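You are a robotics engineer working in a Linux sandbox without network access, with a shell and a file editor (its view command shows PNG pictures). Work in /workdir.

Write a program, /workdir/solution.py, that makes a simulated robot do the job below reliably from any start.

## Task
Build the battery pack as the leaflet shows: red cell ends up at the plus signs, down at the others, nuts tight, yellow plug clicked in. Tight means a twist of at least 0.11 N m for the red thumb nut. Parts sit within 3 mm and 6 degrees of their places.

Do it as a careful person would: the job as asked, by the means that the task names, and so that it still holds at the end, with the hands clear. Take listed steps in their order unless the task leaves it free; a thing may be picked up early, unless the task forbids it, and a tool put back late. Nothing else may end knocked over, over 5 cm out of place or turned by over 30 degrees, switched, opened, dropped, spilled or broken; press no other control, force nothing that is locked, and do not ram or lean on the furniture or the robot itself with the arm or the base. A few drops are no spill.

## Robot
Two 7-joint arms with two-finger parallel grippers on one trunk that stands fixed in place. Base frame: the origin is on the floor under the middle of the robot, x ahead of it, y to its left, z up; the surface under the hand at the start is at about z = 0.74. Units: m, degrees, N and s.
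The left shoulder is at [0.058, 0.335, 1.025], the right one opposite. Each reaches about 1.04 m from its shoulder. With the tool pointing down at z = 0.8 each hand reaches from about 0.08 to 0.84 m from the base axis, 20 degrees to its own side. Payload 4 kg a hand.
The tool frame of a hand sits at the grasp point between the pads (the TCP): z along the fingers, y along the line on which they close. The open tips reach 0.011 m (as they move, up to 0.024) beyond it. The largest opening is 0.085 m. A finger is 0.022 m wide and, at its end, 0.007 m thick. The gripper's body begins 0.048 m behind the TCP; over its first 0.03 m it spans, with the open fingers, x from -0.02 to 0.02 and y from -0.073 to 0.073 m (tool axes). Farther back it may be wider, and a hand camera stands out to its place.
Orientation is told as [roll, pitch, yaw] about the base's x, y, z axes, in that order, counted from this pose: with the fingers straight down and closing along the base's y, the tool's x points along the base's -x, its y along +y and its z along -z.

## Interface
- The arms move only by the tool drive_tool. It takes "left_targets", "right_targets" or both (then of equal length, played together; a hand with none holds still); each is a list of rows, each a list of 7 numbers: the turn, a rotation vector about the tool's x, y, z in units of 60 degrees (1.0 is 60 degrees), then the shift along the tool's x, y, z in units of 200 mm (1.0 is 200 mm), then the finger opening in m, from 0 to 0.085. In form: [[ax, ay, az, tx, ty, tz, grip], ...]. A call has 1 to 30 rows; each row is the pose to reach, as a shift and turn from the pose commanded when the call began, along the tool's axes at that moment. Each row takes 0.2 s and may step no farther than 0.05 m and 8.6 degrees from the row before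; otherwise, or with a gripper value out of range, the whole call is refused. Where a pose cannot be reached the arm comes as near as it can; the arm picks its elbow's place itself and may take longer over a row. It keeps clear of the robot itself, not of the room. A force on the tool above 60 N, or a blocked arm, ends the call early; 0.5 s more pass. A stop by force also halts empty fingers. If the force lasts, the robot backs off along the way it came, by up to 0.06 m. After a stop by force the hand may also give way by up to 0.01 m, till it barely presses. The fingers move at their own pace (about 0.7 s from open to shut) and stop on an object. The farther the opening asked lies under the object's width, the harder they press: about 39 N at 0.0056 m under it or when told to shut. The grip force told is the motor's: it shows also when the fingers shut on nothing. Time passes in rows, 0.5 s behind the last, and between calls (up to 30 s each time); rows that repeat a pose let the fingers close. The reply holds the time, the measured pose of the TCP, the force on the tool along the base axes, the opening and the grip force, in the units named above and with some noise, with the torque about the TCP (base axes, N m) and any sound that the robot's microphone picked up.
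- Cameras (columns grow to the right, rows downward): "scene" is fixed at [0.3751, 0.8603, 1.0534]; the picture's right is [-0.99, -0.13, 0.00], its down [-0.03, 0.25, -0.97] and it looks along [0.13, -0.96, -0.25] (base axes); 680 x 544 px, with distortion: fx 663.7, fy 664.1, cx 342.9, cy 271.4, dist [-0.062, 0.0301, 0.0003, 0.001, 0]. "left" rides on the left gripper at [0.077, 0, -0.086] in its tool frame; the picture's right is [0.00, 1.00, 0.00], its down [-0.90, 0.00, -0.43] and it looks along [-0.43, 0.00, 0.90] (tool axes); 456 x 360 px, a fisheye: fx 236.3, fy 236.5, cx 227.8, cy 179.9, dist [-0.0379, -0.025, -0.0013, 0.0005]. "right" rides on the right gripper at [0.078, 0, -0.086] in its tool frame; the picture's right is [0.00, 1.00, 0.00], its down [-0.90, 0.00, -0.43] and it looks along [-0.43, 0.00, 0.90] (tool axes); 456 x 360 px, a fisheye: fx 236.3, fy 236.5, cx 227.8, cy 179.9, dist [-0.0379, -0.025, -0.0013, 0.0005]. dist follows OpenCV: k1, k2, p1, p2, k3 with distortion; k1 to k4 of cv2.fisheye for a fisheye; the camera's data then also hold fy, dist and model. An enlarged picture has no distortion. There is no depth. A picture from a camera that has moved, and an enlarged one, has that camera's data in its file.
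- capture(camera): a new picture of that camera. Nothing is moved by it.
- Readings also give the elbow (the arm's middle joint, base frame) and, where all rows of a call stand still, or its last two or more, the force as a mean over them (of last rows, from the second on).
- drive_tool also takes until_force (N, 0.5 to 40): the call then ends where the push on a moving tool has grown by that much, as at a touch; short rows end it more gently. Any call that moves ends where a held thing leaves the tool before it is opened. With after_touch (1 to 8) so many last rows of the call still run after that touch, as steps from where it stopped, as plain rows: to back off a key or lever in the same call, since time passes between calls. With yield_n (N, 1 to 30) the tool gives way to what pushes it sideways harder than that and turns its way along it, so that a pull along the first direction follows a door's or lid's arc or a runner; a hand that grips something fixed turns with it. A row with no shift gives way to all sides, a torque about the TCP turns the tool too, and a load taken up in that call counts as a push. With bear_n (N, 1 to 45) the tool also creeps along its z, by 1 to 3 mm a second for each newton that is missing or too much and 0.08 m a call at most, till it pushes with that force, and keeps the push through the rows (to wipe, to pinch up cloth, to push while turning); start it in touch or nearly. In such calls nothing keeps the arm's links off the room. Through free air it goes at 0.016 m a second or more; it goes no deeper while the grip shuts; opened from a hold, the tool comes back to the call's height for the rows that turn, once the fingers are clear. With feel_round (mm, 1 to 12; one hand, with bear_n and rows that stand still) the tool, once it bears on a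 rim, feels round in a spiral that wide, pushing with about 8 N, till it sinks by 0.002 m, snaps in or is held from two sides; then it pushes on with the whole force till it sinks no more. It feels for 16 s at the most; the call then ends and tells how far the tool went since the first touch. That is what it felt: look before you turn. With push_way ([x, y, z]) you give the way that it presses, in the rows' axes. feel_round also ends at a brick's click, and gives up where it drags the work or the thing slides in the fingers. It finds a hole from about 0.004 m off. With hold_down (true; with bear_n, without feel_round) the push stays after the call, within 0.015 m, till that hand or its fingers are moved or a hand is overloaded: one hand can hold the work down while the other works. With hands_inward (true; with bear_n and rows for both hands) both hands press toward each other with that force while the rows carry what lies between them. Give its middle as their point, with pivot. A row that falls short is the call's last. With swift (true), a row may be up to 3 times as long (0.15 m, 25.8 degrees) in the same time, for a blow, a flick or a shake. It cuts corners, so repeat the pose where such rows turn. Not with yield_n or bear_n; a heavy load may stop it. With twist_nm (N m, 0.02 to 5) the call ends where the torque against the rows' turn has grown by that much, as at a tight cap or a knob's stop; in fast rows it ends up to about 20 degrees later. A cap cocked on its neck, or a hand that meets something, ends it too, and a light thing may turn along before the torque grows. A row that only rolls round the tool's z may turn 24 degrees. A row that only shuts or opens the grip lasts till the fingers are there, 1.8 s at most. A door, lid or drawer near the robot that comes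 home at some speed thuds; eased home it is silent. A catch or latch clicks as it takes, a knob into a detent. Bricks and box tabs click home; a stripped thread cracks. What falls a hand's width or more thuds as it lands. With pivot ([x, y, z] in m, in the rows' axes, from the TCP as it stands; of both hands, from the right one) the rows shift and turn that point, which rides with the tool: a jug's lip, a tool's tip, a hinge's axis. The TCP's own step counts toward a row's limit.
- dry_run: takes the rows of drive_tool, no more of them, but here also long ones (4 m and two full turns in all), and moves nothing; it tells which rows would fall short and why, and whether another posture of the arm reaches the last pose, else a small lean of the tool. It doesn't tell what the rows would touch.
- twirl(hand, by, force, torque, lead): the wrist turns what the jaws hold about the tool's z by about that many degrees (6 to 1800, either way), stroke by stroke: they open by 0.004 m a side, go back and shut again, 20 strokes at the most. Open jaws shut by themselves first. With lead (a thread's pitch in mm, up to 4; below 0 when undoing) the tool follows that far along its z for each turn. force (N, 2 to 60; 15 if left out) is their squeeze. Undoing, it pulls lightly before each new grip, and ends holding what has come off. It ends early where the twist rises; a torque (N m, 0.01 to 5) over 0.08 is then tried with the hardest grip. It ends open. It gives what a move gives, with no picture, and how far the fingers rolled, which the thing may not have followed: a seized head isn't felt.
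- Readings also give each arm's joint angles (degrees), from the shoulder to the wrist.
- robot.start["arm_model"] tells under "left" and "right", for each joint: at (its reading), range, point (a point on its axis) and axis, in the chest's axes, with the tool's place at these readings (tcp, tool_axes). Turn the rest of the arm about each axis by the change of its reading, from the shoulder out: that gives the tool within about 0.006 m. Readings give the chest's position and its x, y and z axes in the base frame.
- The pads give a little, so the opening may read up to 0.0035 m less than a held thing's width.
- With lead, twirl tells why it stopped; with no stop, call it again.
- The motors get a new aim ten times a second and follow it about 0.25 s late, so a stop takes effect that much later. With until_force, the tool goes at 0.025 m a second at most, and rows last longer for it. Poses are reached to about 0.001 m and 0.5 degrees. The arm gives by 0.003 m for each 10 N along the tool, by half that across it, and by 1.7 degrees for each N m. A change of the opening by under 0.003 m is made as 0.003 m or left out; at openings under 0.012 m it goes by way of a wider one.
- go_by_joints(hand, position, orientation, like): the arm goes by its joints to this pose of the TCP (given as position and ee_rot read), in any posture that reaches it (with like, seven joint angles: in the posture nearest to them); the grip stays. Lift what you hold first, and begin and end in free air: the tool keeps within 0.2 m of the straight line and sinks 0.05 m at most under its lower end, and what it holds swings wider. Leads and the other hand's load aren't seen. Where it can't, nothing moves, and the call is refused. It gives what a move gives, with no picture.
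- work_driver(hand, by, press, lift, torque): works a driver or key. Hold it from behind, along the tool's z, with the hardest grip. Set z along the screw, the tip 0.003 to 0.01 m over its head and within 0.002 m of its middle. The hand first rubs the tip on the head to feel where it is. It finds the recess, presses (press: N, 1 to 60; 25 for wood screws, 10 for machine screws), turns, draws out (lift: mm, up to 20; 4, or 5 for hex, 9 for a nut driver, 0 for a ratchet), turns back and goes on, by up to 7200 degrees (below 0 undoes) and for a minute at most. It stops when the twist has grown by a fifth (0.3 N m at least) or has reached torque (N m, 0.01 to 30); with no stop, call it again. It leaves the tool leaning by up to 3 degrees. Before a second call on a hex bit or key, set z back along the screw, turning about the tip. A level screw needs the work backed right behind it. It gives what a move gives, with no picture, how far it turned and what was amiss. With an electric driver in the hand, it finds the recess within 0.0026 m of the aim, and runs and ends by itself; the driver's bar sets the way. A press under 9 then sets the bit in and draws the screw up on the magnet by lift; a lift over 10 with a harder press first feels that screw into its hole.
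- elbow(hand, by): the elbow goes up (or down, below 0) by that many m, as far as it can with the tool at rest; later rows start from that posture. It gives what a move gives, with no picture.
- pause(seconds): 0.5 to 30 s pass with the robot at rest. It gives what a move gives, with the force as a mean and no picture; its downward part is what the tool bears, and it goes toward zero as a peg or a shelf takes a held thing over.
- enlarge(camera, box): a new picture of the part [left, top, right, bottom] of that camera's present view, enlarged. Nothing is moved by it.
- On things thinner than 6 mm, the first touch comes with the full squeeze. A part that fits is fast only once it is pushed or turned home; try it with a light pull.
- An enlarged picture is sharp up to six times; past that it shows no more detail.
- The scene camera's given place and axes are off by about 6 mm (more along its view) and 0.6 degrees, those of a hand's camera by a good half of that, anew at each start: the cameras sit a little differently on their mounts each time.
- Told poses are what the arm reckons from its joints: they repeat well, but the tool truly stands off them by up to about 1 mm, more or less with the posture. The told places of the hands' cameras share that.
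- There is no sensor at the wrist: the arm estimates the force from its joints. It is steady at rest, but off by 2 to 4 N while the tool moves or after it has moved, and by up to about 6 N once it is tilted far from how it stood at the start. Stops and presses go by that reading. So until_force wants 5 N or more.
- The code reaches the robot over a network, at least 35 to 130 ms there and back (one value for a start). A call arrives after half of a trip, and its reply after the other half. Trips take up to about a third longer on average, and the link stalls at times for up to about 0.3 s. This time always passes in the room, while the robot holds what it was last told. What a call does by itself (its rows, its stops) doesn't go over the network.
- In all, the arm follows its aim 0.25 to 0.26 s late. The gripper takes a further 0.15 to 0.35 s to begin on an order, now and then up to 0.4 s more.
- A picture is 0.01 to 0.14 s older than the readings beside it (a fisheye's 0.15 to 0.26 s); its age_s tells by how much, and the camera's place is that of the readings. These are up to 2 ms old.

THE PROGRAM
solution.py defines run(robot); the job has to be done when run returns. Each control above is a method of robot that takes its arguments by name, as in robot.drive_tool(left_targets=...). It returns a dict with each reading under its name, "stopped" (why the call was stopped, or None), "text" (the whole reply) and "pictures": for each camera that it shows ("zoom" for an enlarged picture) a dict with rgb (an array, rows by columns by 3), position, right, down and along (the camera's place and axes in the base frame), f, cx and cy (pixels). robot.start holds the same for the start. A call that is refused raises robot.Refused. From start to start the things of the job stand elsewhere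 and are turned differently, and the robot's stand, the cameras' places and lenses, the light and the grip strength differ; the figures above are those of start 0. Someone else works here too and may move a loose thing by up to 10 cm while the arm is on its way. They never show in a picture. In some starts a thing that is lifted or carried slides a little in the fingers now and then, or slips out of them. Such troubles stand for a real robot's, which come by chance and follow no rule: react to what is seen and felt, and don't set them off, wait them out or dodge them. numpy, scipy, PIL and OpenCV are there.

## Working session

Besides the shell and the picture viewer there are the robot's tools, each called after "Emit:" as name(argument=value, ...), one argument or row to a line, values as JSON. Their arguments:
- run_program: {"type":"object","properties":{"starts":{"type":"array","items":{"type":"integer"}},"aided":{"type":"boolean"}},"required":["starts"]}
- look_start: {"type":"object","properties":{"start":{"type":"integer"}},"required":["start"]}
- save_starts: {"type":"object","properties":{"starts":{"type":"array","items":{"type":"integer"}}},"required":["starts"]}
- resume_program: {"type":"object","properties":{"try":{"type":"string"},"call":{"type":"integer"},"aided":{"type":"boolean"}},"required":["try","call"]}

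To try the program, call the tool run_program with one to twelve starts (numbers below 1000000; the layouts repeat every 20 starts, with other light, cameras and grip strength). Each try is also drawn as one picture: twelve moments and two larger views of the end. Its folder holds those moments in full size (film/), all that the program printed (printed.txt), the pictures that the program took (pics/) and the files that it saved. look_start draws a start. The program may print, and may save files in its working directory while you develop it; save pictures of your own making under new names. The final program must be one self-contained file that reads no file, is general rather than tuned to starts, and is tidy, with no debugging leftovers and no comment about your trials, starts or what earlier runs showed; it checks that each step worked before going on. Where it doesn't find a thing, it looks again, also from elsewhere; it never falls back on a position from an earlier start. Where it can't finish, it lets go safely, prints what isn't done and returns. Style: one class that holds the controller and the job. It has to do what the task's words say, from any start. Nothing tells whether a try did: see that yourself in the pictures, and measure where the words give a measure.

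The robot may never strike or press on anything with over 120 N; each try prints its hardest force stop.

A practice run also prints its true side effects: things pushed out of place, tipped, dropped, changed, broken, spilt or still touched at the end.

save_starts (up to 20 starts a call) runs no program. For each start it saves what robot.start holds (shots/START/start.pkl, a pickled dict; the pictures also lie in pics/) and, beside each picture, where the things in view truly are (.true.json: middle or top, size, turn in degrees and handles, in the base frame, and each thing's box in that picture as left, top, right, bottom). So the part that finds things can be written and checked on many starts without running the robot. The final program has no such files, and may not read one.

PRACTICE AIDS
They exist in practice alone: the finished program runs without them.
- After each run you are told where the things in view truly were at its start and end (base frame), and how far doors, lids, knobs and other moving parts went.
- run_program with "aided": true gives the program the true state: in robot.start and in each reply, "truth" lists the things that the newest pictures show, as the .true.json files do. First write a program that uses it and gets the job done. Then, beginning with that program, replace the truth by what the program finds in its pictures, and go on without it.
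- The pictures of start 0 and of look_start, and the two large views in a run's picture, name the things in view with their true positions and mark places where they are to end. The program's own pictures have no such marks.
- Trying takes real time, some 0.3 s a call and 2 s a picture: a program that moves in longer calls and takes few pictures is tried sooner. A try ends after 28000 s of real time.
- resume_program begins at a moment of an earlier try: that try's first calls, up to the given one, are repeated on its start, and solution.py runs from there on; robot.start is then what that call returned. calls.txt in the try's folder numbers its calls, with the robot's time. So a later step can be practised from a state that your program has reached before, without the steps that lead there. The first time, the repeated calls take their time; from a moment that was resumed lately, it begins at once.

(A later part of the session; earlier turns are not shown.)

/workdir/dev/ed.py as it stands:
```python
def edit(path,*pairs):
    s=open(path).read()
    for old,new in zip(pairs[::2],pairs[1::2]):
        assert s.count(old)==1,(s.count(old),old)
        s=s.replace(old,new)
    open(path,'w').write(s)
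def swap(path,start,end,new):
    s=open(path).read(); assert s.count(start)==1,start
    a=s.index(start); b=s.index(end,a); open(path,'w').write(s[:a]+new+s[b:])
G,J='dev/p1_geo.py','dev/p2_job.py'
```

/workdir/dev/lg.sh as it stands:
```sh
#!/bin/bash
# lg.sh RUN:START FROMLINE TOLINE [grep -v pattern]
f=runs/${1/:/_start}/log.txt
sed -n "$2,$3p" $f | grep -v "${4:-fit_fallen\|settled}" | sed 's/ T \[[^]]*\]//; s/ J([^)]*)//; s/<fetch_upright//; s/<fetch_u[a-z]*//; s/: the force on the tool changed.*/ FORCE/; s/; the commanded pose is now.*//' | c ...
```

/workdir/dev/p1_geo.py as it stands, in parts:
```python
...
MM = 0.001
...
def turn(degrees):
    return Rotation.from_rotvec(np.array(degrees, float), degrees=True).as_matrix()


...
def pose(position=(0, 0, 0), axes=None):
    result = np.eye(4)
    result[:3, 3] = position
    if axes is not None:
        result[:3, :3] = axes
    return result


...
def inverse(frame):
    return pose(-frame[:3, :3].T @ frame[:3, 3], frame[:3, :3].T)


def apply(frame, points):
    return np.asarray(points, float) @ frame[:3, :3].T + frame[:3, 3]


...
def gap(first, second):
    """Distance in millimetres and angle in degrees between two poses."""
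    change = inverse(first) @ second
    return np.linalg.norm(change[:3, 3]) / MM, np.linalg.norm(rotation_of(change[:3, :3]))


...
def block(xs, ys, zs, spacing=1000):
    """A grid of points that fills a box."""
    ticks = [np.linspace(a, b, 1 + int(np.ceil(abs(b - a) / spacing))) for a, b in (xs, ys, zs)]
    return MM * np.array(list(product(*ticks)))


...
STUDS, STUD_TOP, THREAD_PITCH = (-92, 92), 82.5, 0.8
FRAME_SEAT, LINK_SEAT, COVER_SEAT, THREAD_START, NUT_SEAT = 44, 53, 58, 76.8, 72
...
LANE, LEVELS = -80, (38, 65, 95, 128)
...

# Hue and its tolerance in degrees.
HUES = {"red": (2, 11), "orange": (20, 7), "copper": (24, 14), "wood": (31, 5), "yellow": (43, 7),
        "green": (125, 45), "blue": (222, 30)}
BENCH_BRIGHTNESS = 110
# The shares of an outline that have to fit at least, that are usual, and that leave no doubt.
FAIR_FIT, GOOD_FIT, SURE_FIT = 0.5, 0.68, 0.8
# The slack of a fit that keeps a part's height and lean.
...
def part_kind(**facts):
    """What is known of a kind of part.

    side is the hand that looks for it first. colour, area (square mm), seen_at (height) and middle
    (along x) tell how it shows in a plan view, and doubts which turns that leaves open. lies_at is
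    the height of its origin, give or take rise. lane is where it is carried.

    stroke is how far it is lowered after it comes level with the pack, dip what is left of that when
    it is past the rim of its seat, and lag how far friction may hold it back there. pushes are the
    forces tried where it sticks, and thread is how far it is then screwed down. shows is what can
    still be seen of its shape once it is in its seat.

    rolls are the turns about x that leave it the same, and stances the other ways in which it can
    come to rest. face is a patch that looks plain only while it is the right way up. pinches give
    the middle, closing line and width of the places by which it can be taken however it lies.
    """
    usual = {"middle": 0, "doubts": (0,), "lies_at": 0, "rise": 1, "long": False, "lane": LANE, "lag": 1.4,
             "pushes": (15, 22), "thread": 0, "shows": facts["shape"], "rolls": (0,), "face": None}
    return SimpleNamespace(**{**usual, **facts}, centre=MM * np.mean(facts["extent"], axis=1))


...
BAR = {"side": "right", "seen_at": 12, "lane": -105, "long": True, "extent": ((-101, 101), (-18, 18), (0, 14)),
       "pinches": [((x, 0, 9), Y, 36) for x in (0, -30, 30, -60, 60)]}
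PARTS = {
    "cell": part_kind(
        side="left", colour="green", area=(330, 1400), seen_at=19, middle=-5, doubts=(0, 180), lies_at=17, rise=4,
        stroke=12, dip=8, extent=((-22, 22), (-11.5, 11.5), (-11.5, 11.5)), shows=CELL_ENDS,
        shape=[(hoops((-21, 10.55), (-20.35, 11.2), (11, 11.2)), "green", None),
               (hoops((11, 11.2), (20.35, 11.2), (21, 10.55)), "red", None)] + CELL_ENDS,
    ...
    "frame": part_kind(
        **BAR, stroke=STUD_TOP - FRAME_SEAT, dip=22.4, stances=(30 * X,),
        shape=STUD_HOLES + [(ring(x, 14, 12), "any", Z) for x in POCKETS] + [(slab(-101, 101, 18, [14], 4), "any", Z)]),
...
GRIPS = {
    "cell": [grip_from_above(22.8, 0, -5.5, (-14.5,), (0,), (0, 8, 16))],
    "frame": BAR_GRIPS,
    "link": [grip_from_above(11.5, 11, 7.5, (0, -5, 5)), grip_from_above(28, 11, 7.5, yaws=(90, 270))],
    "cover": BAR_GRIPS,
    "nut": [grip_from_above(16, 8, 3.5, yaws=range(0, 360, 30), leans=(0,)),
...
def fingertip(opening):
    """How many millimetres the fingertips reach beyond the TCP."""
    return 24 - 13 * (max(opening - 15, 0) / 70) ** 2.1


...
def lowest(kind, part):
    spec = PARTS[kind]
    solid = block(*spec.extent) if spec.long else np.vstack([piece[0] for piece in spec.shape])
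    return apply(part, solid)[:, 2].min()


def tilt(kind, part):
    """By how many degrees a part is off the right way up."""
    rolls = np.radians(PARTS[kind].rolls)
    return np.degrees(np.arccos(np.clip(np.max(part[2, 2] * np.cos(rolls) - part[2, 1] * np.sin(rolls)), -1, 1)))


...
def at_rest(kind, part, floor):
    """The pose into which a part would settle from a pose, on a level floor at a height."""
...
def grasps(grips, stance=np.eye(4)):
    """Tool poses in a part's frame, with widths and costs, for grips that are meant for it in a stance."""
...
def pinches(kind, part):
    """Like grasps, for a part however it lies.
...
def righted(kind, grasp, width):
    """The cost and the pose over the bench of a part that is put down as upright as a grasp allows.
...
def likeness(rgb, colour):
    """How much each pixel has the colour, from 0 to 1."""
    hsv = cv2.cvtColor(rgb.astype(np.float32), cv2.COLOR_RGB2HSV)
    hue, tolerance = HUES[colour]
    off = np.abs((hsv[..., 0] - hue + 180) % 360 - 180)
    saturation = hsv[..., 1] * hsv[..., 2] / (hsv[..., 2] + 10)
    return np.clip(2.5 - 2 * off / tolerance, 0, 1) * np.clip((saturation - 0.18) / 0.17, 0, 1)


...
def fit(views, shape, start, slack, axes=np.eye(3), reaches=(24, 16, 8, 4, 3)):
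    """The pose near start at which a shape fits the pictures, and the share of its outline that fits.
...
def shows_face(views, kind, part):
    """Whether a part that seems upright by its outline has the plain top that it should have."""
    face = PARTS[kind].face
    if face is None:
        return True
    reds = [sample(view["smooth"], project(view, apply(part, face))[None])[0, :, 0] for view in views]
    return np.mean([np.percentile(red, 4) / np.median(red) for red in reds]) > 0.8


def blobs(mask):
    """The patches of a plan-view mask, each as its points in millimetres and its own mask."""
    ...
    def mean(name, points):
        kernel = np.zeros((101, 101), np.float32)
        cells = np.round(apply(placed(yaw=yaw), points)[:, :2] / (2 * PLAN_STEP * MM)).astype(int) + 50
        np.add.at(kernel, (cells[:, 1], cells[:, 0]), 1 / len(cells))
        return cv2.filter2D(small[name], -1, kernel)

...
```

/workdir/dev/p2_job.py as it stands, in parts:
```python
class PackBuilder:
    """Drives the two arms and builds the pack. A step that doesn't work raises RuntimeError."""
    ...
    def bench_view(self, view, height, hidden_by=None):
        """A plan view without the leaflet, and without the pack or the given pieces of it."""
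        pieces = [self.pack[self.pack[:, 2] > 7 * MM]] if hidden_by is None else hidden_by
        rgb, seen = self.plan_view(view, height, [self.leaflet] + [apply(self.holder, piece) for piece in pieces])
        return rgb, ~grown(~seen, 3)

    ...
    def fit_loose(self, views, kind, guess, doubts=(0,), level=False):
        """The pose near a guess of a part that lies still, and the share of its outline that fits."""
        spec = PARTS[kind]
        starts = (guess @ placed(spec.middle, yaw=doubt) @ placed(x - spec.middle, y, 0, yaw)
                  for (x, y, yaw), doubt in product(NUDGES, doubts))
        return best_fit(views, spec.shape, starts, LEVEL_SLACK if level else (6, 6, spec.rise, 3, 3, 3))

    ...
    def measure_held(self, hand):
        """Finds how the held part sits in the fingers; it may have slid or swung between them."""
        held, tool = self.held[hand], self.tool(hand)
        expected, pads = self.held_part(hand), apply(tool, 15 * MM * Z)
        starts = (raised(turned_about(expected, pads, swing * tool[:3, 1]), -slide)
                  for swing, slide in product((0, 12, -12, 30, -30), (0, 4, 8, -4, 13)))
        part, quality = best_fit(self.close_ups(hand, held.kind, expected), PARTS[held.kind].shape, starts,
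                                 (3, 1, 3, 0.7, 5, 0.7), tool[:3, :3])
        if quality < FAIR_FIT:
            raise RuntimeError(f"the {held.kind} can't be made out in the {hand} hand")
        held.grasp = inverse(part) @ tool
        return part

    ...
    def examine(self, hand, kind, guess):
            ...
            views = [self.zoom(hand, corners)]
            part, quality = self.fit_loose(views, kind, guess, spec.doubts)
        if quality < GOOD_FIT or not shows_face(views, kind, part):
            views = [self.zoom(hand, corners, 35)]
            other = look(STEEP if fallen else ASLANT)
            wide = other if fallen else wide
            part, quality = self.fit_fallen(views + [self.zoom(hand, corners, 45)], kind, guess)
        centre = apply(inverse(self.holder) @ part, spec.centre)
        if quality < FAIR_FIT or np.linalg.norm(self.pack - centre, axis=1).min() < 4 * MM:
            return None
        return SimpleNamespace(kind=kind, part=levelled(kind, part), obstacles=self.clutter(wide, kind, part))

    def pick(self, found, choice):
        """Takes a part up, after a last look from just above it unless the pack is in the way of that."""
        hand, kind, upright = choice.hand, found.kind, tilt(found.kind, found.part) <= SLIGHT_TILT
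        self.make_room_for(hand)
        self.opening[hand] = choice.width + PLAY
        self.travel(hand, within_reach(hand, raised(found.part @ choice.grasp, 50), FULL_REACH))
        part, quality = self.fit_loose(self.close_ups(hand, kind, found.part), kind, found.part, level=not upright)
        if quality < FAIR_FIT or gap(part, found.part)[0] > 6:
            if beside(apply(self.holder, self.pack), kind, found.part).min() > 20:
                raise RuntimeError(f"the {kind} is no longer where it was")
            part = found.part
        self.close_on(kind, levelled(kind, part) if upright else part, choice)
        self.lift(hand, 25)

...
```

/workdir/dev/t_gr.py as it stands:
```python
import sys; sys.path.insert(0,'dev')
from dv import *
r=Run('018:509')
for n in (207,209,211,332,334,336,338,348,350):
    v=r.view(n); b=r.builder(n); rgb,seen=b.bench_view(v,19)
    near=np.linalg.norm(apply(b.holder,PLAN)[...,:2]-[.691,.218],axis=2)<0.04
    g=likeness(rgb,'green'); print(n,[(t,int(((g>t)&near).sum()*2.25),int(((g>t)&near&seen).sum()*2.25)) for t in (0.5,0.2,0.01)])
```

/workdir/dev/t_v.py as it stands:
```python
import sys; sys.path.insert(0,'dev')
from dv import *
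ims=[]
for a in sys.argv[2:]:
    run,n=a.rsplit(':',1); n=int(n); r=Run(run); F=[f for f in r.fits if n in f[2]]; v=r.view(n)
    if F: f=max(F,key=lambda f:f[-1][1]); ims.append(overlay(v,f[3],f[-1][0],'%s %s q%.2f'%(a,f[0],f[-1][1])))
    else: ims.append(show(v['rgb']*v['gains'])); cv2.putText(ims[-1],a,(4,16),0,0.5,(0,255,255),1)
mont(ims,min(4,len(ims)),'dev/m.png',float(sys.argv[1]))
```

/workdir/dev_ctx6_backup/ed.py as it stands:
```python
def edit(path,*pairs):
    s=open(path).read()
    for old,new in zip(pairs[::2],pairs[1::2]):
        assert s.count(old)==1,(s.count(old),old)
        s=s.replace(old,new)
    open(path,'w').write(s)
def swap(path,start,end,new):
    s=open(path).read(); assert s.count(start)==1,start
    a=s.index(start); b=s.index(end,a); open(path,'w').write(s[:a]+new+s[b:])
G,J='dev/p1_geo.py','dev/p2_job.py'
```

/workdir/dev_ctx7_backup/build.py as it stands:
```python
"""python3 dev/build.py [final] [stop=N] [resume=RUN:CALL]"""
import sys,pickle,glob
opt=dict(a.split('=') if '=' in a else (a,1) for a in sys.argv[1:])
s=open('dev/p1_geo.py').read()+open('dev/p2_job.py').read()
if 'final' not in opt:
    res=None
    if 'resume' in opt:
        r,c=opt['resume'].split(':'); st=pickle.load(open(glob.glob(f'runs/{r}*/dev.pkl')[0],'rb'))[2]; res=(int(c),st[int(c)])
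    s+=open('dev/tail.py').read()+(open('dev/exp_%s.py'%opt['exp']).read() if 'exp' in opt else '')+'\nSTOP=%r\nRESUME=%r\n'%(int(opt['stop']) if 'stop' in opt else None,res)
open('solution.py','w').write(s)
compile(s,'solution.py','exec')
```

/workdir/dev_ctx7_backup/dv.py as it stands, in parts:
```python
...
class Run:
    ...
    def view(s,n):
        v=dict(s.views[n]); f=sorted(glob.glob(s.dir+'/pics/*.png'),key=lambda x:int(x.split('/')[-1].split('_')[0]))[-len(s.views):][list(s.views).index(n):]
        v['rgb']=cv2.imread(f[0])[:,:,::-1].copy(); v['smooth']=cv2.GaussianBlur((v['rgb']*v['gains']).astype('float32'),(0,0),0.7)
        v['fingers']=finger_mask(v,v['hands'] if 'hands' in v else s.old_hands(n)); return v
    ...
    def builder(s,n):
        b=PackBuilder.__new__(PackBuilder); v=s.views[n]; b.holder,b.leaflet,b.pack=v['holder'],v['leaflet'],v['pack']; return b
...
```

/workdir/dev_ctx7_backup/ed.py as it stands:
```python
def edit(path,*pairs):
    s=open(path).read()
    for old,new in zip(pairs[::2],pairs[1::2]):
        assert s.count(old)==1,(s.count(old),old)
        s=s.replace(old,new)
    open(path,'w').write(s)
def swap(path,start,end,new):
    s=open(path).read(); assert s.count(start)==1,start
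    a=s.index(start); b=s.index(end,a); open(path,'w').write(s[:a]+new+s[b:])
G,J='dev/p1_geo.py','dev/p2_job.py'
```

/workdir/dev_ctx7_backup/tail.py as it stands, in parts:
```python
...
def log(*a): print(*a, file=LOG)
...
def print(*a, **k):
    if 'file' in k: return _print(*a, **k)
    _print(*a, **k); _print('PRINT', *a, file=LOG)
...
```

View /workdir/dev/m.png

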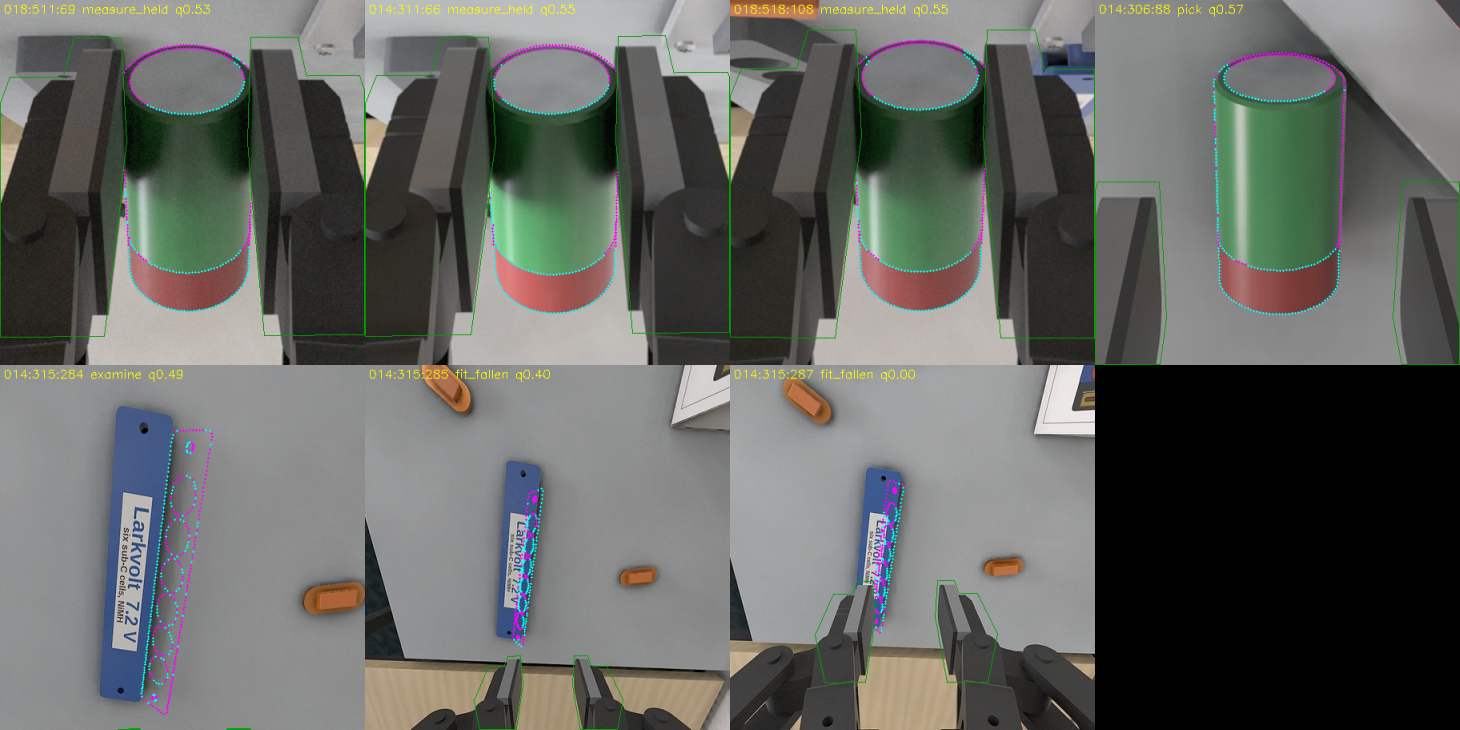

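```bash
cd /workdir && python3 - <<'E'
import sys; sys.path.insert(0,'dev')
from ed import *
edit(G,'''# Hue and its tolerance in degrees.
HUES = {"red": (2, 11), "orange": (20, 7), "copper": (24, 14), "wood": (31, 5), "yellow": (43, 7),
        "green": (125, 45), "blue": (222, 30)}
''','''# Hue and its tolerance in degrees, and the least saturation.
HUES = {"red": (2, 11, 0.18), "orange": (20, 7, 0.18), "copper": (24, 14, 0.18), "wood": (31, 5, 0.18),
        "yellow": (43, 7, 0.18), "green": (125, 45, 0.09), "blue": (222, 30, 0.18)}
''','hue, tolerance = HUES[colour]','hue, tolerance, least = HUES[colour]','(saturation - 0.18) / 0.17','(saturation - least) / 0.17',
'''# The shares of an outline that have to fit at least, that are usual, and that leave no doubt.
''','''# The shares of an outline that make a fit fair, good and beyond doubt.
''',
'''    the height of its origin, give or take rise. lane is where it is carried.
''','''    the height of its origin, give or take rise. It counts as seen where the share least_fit of its
    outline fits. lane is where it is carried.
''',
'''"rise": 1, "long": False, "lane": LANE, "lag": 1.4,
             "pushes": (15, 22), "thread": 0,''','''"rise": 1, "least_fit": FAIR_FIT, "long": False, "lane": LANE,
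             "lag": 1.4, "pushes": (15, 22), "thread": 0,''',
'''        stroke=12, dip=8, extent''','''        least_fit=0.4, stroke=12, dip=8, extent''',
'**BAR, stroke=STUD_TOP - FRAME_SEAT','**BAR, least_fit=0.64, stroke=STUD_TOP - FRAME_SEAT',
'for red in reds]) > 0.8','for red in reds]) > 0.84')
edit(J,'''        if quality < FAIR_FIT:
            raise RuntimeError(f"the {held.kind} can't''','''        if quality < PARTS[held.kind].least_fit:
            raise RuntimeError(f"the {held.kind} can't''',
'if quality < FAIR_FIT or np.linalg','if quality < spec.least_fit or np.linalg',
'if quality < FAIR_FIT or gap(part, found.part)','if quality < PARTS[kind].least_fit or gap(part, found.part)',
'''        if quality < FAIR_FIT:
            raise RuntimeError(f"the right hand doesn't''','''        if quality < PARTS[kind].least_fit:
            raise RuntimeError(f"the right hand doesn't''')
E
cat > dev/t_q.py <<'E'
import sys,re,time; sys.path.insert(0,'dev')
from dv import *
from collections import defaultdict
Q=defaultdict(list)
for d in sorted(glob.glob('runs/01[48]*')):
    r=Run(d[5:8]+':'+d[14:])
    for who,name,ns,shape,start,slack,axes,reaches,(T,q) in r.fits:
        if name=='cell' and who!='fit_fallen' and q>0.4:
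            T2,q2=fit([r.view(n) for n in ns],shape,T if gap(start,T)[1]>8 or gap(start,T)[0]>6 else start,slack,axes,reaches)
            Q[who,r.views[ns[0]]['hand']].append((q,q2,np.linalg.norm((T2-T)[:2,3])/MM,(T2-T)[2,3]/MM))
for k,v in Q.items():
    v=np.array(v); print(k,len(v),'old',np.percentile(v[:,0],[0,10,50]),'new',np.percentile(v[:,1],[0,10,50]),'dxy',np.percentile(v[:,2],[50,100]),'dz',np.percentile(v[:,3],[0,50,100]))
E
export OMP_NUM_THREADS=1 OPENBLAS_NUM_THREADS=1; python3 dev/t_q.py; python3 dev/t_gr.py | cut -c1-24 | paste - - -
```

```text
('examine', 'left') 147 old [0.83 0.9  0.96] new [0.4  0.89 0.96] dxy [0.   0.63] dz [-1.36  0.    2.97]
('pick', 'left') 148 old [0.57 0.77 0.85] new [0.64 0.74 0.85] dxy [0.02 1.12] dz [-0.74  0.    2.8 ]
('measure_held', 'left') 139 old [0.49 0.61 0.77] new [0.68 0.82 0.9 ] dxy [0.03 0.89] dz [-0.02  0.    0.08]
('fetch_upright', 'right') 137 old [0.75 0.78 0.8 ] new [0.59 0.8  0.86] dxy [0.01 1.41] dz [-0.17  0.    0.23]
('measure_held', 'right') 137 old [0.69 0.79 0.83] new [0.79 0.87 0.89] dxy [0.01 0.04] dz [-0.05 -0.01  0.08]
('find_at_seat', 'right') 137 old [1. 1. 1.] new [1. 1. 1.] dxy [0. 0.] dz [-0.  0.  0.]
207 [(0.5, 425, 94), (0.	209 [(0.5, 432, 432), (0	211 [(0.5, 182, 182), (0
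332 [(0.5, 438, 101), (0	334 [(0.5, 189, 189), (0	336 [(0.5, 0, 0), (0.2, 
338 [(0.5, 1091, 56), (0	348 [(0.5, 427, 83), (0.	350 [(0.5, 0, 0), (0.2, 
```

```bash
cd /workdir && export OMP_NUM_THREADS=1 OPENBLAS_NUM_THREADS=1; sed -i 's/T if gap(start,T)\[1\]>8 or gap(start,T)\[0\]>6 else start/T@placed(1,1,0)/' dev/t_q.py; python3 dev/t_q.py; cat > dev/t_green.py <<'E'
import sys,re,time; sys.path.insert(0,'dev')
from dv import *
for d in sorted(glob.glob('runs/01[48]*')):
    r=Run(d[5:8]+':'+d[14:]); L=open(d+'/log.txt').read(); out=[]
    for n in list(map(int,re.findall(r'spot nut (\d+)',L)))[:2]+list(map(int,re.findall(r'spot frame (\d+)',L)))[:1]:
        b=r.builder(n); rgb,seen=b.bench_view(r.view(n),19)
        out.append([(int(len(p)*2.25),p.mean(0).round().tolist()) for p,_ in blobs((likeness(rgb,'green')>0.5)&seen)])
    if any(out): print(d[14:],out)
E
python3 dev/t_green.py | cut -c1-300; cat dev/exp_drop.py
```

```text
('examine', 'left') 147 old [0.83 0.9  0.96] new [0.43 0.9  0.96] dxy [0.02 1.24] dz [-0.8   0.    7.36]
('pick', 'left') 148 old [0.57 0.77 0.85] new [0.64 0.75 0.86] dxy [0.05 0.87] dz [-0.75  0.01  2.1 ]
('measure_held', 'left') 139 old [0.49 0.61 0.77] new [0.66 0.82 0.9 ] dxy [0.03 0.89] dz [-0.02  0.    0.08]
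('fetch_upright', 'right') 137 old [0.75 0.78 0.8 ] new [0.6  0.8  0.86] dxy [0.01 2.07] dz [-0.24  0.01  0.73]
('measure_held', 'right') 137 old [0.69 0.79 0.83] new [0.79 0.87 0.89] dxy [0.01 0.04] dz [-0.05 -0.01  0.08]
('find_at_seat', 'right') 137 old [1. 1. 1.] new [1. 1. 1.] dxy [0.08 0.34] dz [-0.01  0.08  0.3 ]

# forced drops (practice only) + truth log
import random
NAMES = {'cell': 'green cell', 'frame': 'grey cell frame', 'link': 'copper link', 'cover': 'blue pack cover', 'nut': 'red thumb nut', 'plug': 'yellow arming plug'}
P_DROP, GO_ON = {'cell': .6, 'frame': .8, 'link': .8, 'cover': .8, 'nut': 1, 'plug': 1}, True
Dev0 = Dev
class Dev(Dev0):
    fuse = None; kind = None; known = set()
    def complete(s, kind, seat):
        s.kind = kind; s.fuse = None
        if random.random() < P_DROP[kind]:
            s.which = random.choice(['left', 'right']) if kind in TAKING_GRIPS else None
            s.fuse = random.uniform(20, 135) if s.which == 'right' else random.uniform(50, 430)
        ok = super().complete(kind, seat); s.fuse = None
        if not ok: log('FAILED', kind); s.attempt(s.recover, True)
        return ok or (GO_ON and kind != 'cell')
    def tell(s, r):
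        for t in r.get('truth') or []:
            key = (t['name'], *[round(c * 200) for c in t['centre']], round(t.get('tilt', 0) / 8))
            if key not in s.known and t['name'] == NAMES.get(s.kind) and not any(s.held.values()):
                log('   TRUE', t['name'], (apply(inverse(s.holder), t['centre']) / MM).round(), 'yaw', round(t['yaw'] - heading(s.holder)), 'tilt', t.get('tilt'), t.get('foot_top_z'))
            s.known.add(key)
    def call(s, control, **a):
        h = 'left' if 'left_targets' in a else 'right'
        if control == 'drive_tool' and 'bear_n' not in a and s.held[h] and s.fuse is not None and s.which in (None, h) and not all(s.held.values()):
            rows = a[h + '_targets']; inv = inverse(s.held[h].grasp)
            at = lambda r: inverse(s.holder) @ s.aim[h] @ pose(np.array(r[3:6]) * .2, turn(np.array(r[:3]) * 60)) @ inv
            P = np.array([at(r)[:3, 3] for r in [[0] * 7] + rows]) / MM; way = np.cumsum(np.linalg.norm(np.diff(P, axis=0), axis=1))
            if s.fuse < way[-1]:
                k = max(int(np.searchsorted(way, s.fuse)) - 1, 0); s.fuse = None; rows = [list(r) for r in (rows + [rows[-1]] * 4)[:min(k + 4, 30)]]
                for r in rows[k:]: r[6] = (s.held[h].width + 6) * MM
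                log('DROP', s.held[h].kind, h, fmt(at(rows[min(k + 1, 29)])))
                super().call(control, **{h + '_targets': rows})
                r = super().call(control, **{h + '_targets': [[0] * 7] * 6}); held = s.held[h]; s.held[h] = None
                s.tell(super().call('capture', camera='scene')); s.views[s.n] = {'gains': 1, 'hands': []}; s.held[h] = held
                return {**r, 'stopped': 'dropped'}
            s.fuse -= way[-1]
        r = super().call(control, **a); s.tell(r)
        return r
ATTEMPTS = 4
_loud = print
def print(*a, **k):
    if 'file' in k or not a[0].startswith('Trouble'): return _loud(*a, **k)
    _print('PRINT', *a, file=LOG)
```

```bash
cd /workdir && export OMP_NUM_THREADS=1 OPENBLAS_NUM_THREADS=1; sed -i 's/^Q=defaultdict(list)/Q=defaultdict(list); HUES["green"]=(125,45,float(sys.argv[1]))/; s/who!=.fit_fallen./who not in ("fit_fallen","find_at_seat")/; s/v\[:,1\],\[0,10,50\]/v[:,1],[0,1,2,10,50]/' dev/t_q.py; (python3 dev/t_q.py 0.13 > /tmp/a &  python3 dev/t_q.py 0.18 > /tmp/b; wait); cat /tmp/a /tmp/b | sed 's/old [^]]*]//'
```

```text
('examine', 'left') 147  new [0.45 0.6  0.75 0.89 0.96] dxy [0.03 0.51] dz [-0.8   0.    2.18]
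('pick', 'left') 148  new [0.6  0.64 0.66 0.75 0.85] dxy [0.05 0.79] dz [-0.75  0.    1.86]
('measure_held', 'left') 139  new [0.61 0.65 0.67 0.71 0.8 ] dxy [0.02 2.28] dz [-0.01  0.    0.46]
('fetch_upright', 'right') 137  new [0.57 0.59 0.6  0.79 0.84] dxy [0.01 2.08] dz [-2.11  0.    0.74]
('measure_held', 'right') 137  new [0.78 0.79 0.81 0.84 0.88] dxy [0.01 0.04] dz [-0.04 -0.01  0.06]
('examine', 'left') 147  new [0.8  0.81 0.84 0.89 0.96] dxy [0.02 0.2 ] dz [-0.8  -0.01  0.78]
('pick', 'left') 148  new [0.56 0.64 0.68 0.75 0.85] dxy [0.05 1.29] dz [-2.56 -0.01  0.46]
('measure_held', 'left') 139  new [0.52 0.53 0.54 0.6  0.76] dxy [0.   2.17] dz [-0.    0.    0.42]
('fetch_upright', 'right') 137  new [0.55 0.59 0.6  0.76 0.8 ] dxy [0.   2.01] dz [-0.25  0.    0.7 ]
('measure_held', 'right') 137  new [0.69 0.72 0.75 0.79 0.83] dxy [0.   0.03] dz [-0.12 -0.    0.02]
```

```bash
cd /workdir && export OMP_NUM_THREADS=1 OPENBLAS_NUM_THREADS=1; sed -i 's/"green": (125, 45, 0.09)/"green": (125, 45, 0.12)/' dev/p1_geo.py; cat > dev/t_q2.py <<'E'
import sys,re,time; sys.path.insert(0,'dev')
from dv import *
Q=[]
for d in sorted(glob.glob('runs/01[48]*')):
    r=Run(d[5:8]+':'+d[14:])
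    for who,name,ns,shape,start,slack,axes,reaches,(T,q) in r.fits:
        if name=='cell' and who=='examine' and q>0.4:
            T2,q2=PackBuilder.fit_loose(None,[r.view(n) for n in ns],'cell',start,(0,180)); Q.append((round(q2,2),round(q,2),round(np.linalg.norm((T2-T)[:3,3])/MM,1)))
print(np.array(sorted(Q)[:4]).tolist(),max(x[2] for x in Q))
# pad overlap of every grip
patch={'cell':block((-20,20),(0,0),(0,0),.5),'nut':block((0,0),(0,0),(3,13),.5),'frame':block((-97,97),(0,0),(0,14),1),'cover':block((-97,97),(0,0),(0,14),1)}
for kind,grips in GRIPS.items():
    for g in grips:
        P=patch.get(kind,{11.5:block((-13,13),(0,0),(7.5,14.5),1),28:block((0,0),(-5,5),(7.5,14.5),1),16:block((-11,0),(0,0),(-4,4),1),20:block((1.6,18.4),(0,0),(-4.4,4.4),1)}.get(g.width))
        o=[]
        for grasp,w,c in grasps([g]):
            L=apply(inverse(grasp),P)/MM; o.append(round(float(np.minimum(11-abs(L[:,0]),fingertip(w)-L[:,2]).max()),1))
        print(kind,g.width,g.floor,'depth',min(o),max(o))
for kind,st in (('nut',90*X),('nut',180*X),('cell',90*Y),('link',118*X),('link',90*X),('link',180*X),('plug',90*X),('plug',-90*Y)):
    part=at_rest(kind,pose(axes=turn(st)),0); R=sorted(((c+righted(kind,g,w)[0],c,w,tilt(kind,righted(kind,g,w)[1]),lowest(kind,righted(kind,g,w)[1])/MM) for g,w,c in pinches(kind,part)))
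    print(kind,st,'rests at',round(tilt(kind,part)),'best (total,cost,width,tilt,fall)',np.array(R[0]))
E
python3 dev/t_q2.py
```

```text
[[0.74, 0.92, 3.5], [0.78, 0.83, 0.8], [0.78, 0.89, 1.0], [0.83, 0.83, 0.0]] 3.5
cell 22.8 -5.5 depth 4.1 5.5
frame 36 4 depth 7.0 10.0
frame 36 7 depth 5.0 7.0
link 11.5 7.5 depth 4.5 7.0
link 28 7.5 depth 2.9 7.0
cover 36 4 depth 7.0 10.0
cover 36 7 depth 5.0 7.0
nut 16 3.5 depth 9.5 9.5
nut 16 2 depth 6.2 9.5
nut 16 7 depth 6.0 6.0
plug 16 -4 depth 4.3 8.0
plug 20 -4 depth 6.0 8.4
plug 20 0.5 depth 3.9 3.9
plug 20 0 depth 3.4 3.9
nut [90.  0.  0.] rests at 90 best (total,cost,width,tilt,fall) [47.11 38.03 16.    3.    1.03]
nut [180.   0.   0.] rests at 180 best (total,cost,width,tilt,fall) [154.92  50.    16.    93.     2.97]
cell [ 0. 90.  0.] rests at 90 best (total,cost,width,tilt,fall) [34.  28.  22.8  3.  -0. ]
link [118.   0.   0.] rests at 122 best (total,cost,width,tilt,fall) [98.92 29.85 47.   34.54  0.  ]
link [90.  0.  0.] rests at 122 best (total,cost,width,tilt,fall) [98.83 29.77 47.   34.53  0.  ]
link [180.   0.   0.] rests at 180 best (total,cost,width,tilt,fall) [124.4  28.4  21.   93.    0. ]
plug [90.  0.  0.] rests at 90 best (total,cost,width,tilt,fall) [40.67 30.   39.    3.    1.56]
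plug [ -0. -90.  -0.] rests at 90 best (total,cost,width,tilt,fall) [37.7  28.   20.    3.    1.23]
```

```bash
cd /workdir && export OMP_NUM_THREADS=1 OPENBLAS_NUM_THREADS=1; sed -i 's/"green": (125, 45, 0.12)/"green": (125, 45, 0.15)/' dev/p1_geo.py; sed -i 's/^ATTEMPTS = 4/VARIATIONS = VARIATIONS[:5]/' dev/exp_drop.py; python3 dev/build.py && (timeout 500 python3 dev/fake.py 3 0.03 2>&1 | tail -8 | cut -c1-250); python3 dev/build.py exp=drop
```

```text
Trouble: the frame can't be made out in the right hand.
   put frame r w 36 tilt 0 gap 0.0 [ -0. -95.];Trouble: the frame doesn't find its way into its seat.
Trouble: the link can't be made out in the right hand.
Trouble: something is in the way of the link.
Trouble: the cover can't be made out in the right hand.
   put nut l w 16 tilt 0 gap 0.0 [  0. -75.];Trouble: the left hand met something on its way to the plug.
   put plug l w 20 tilt 0 gap 0.0 [  0. -75.];The pack is built.
seed 2 calls 634 rows 4336 x 0.701 cpu 84
```

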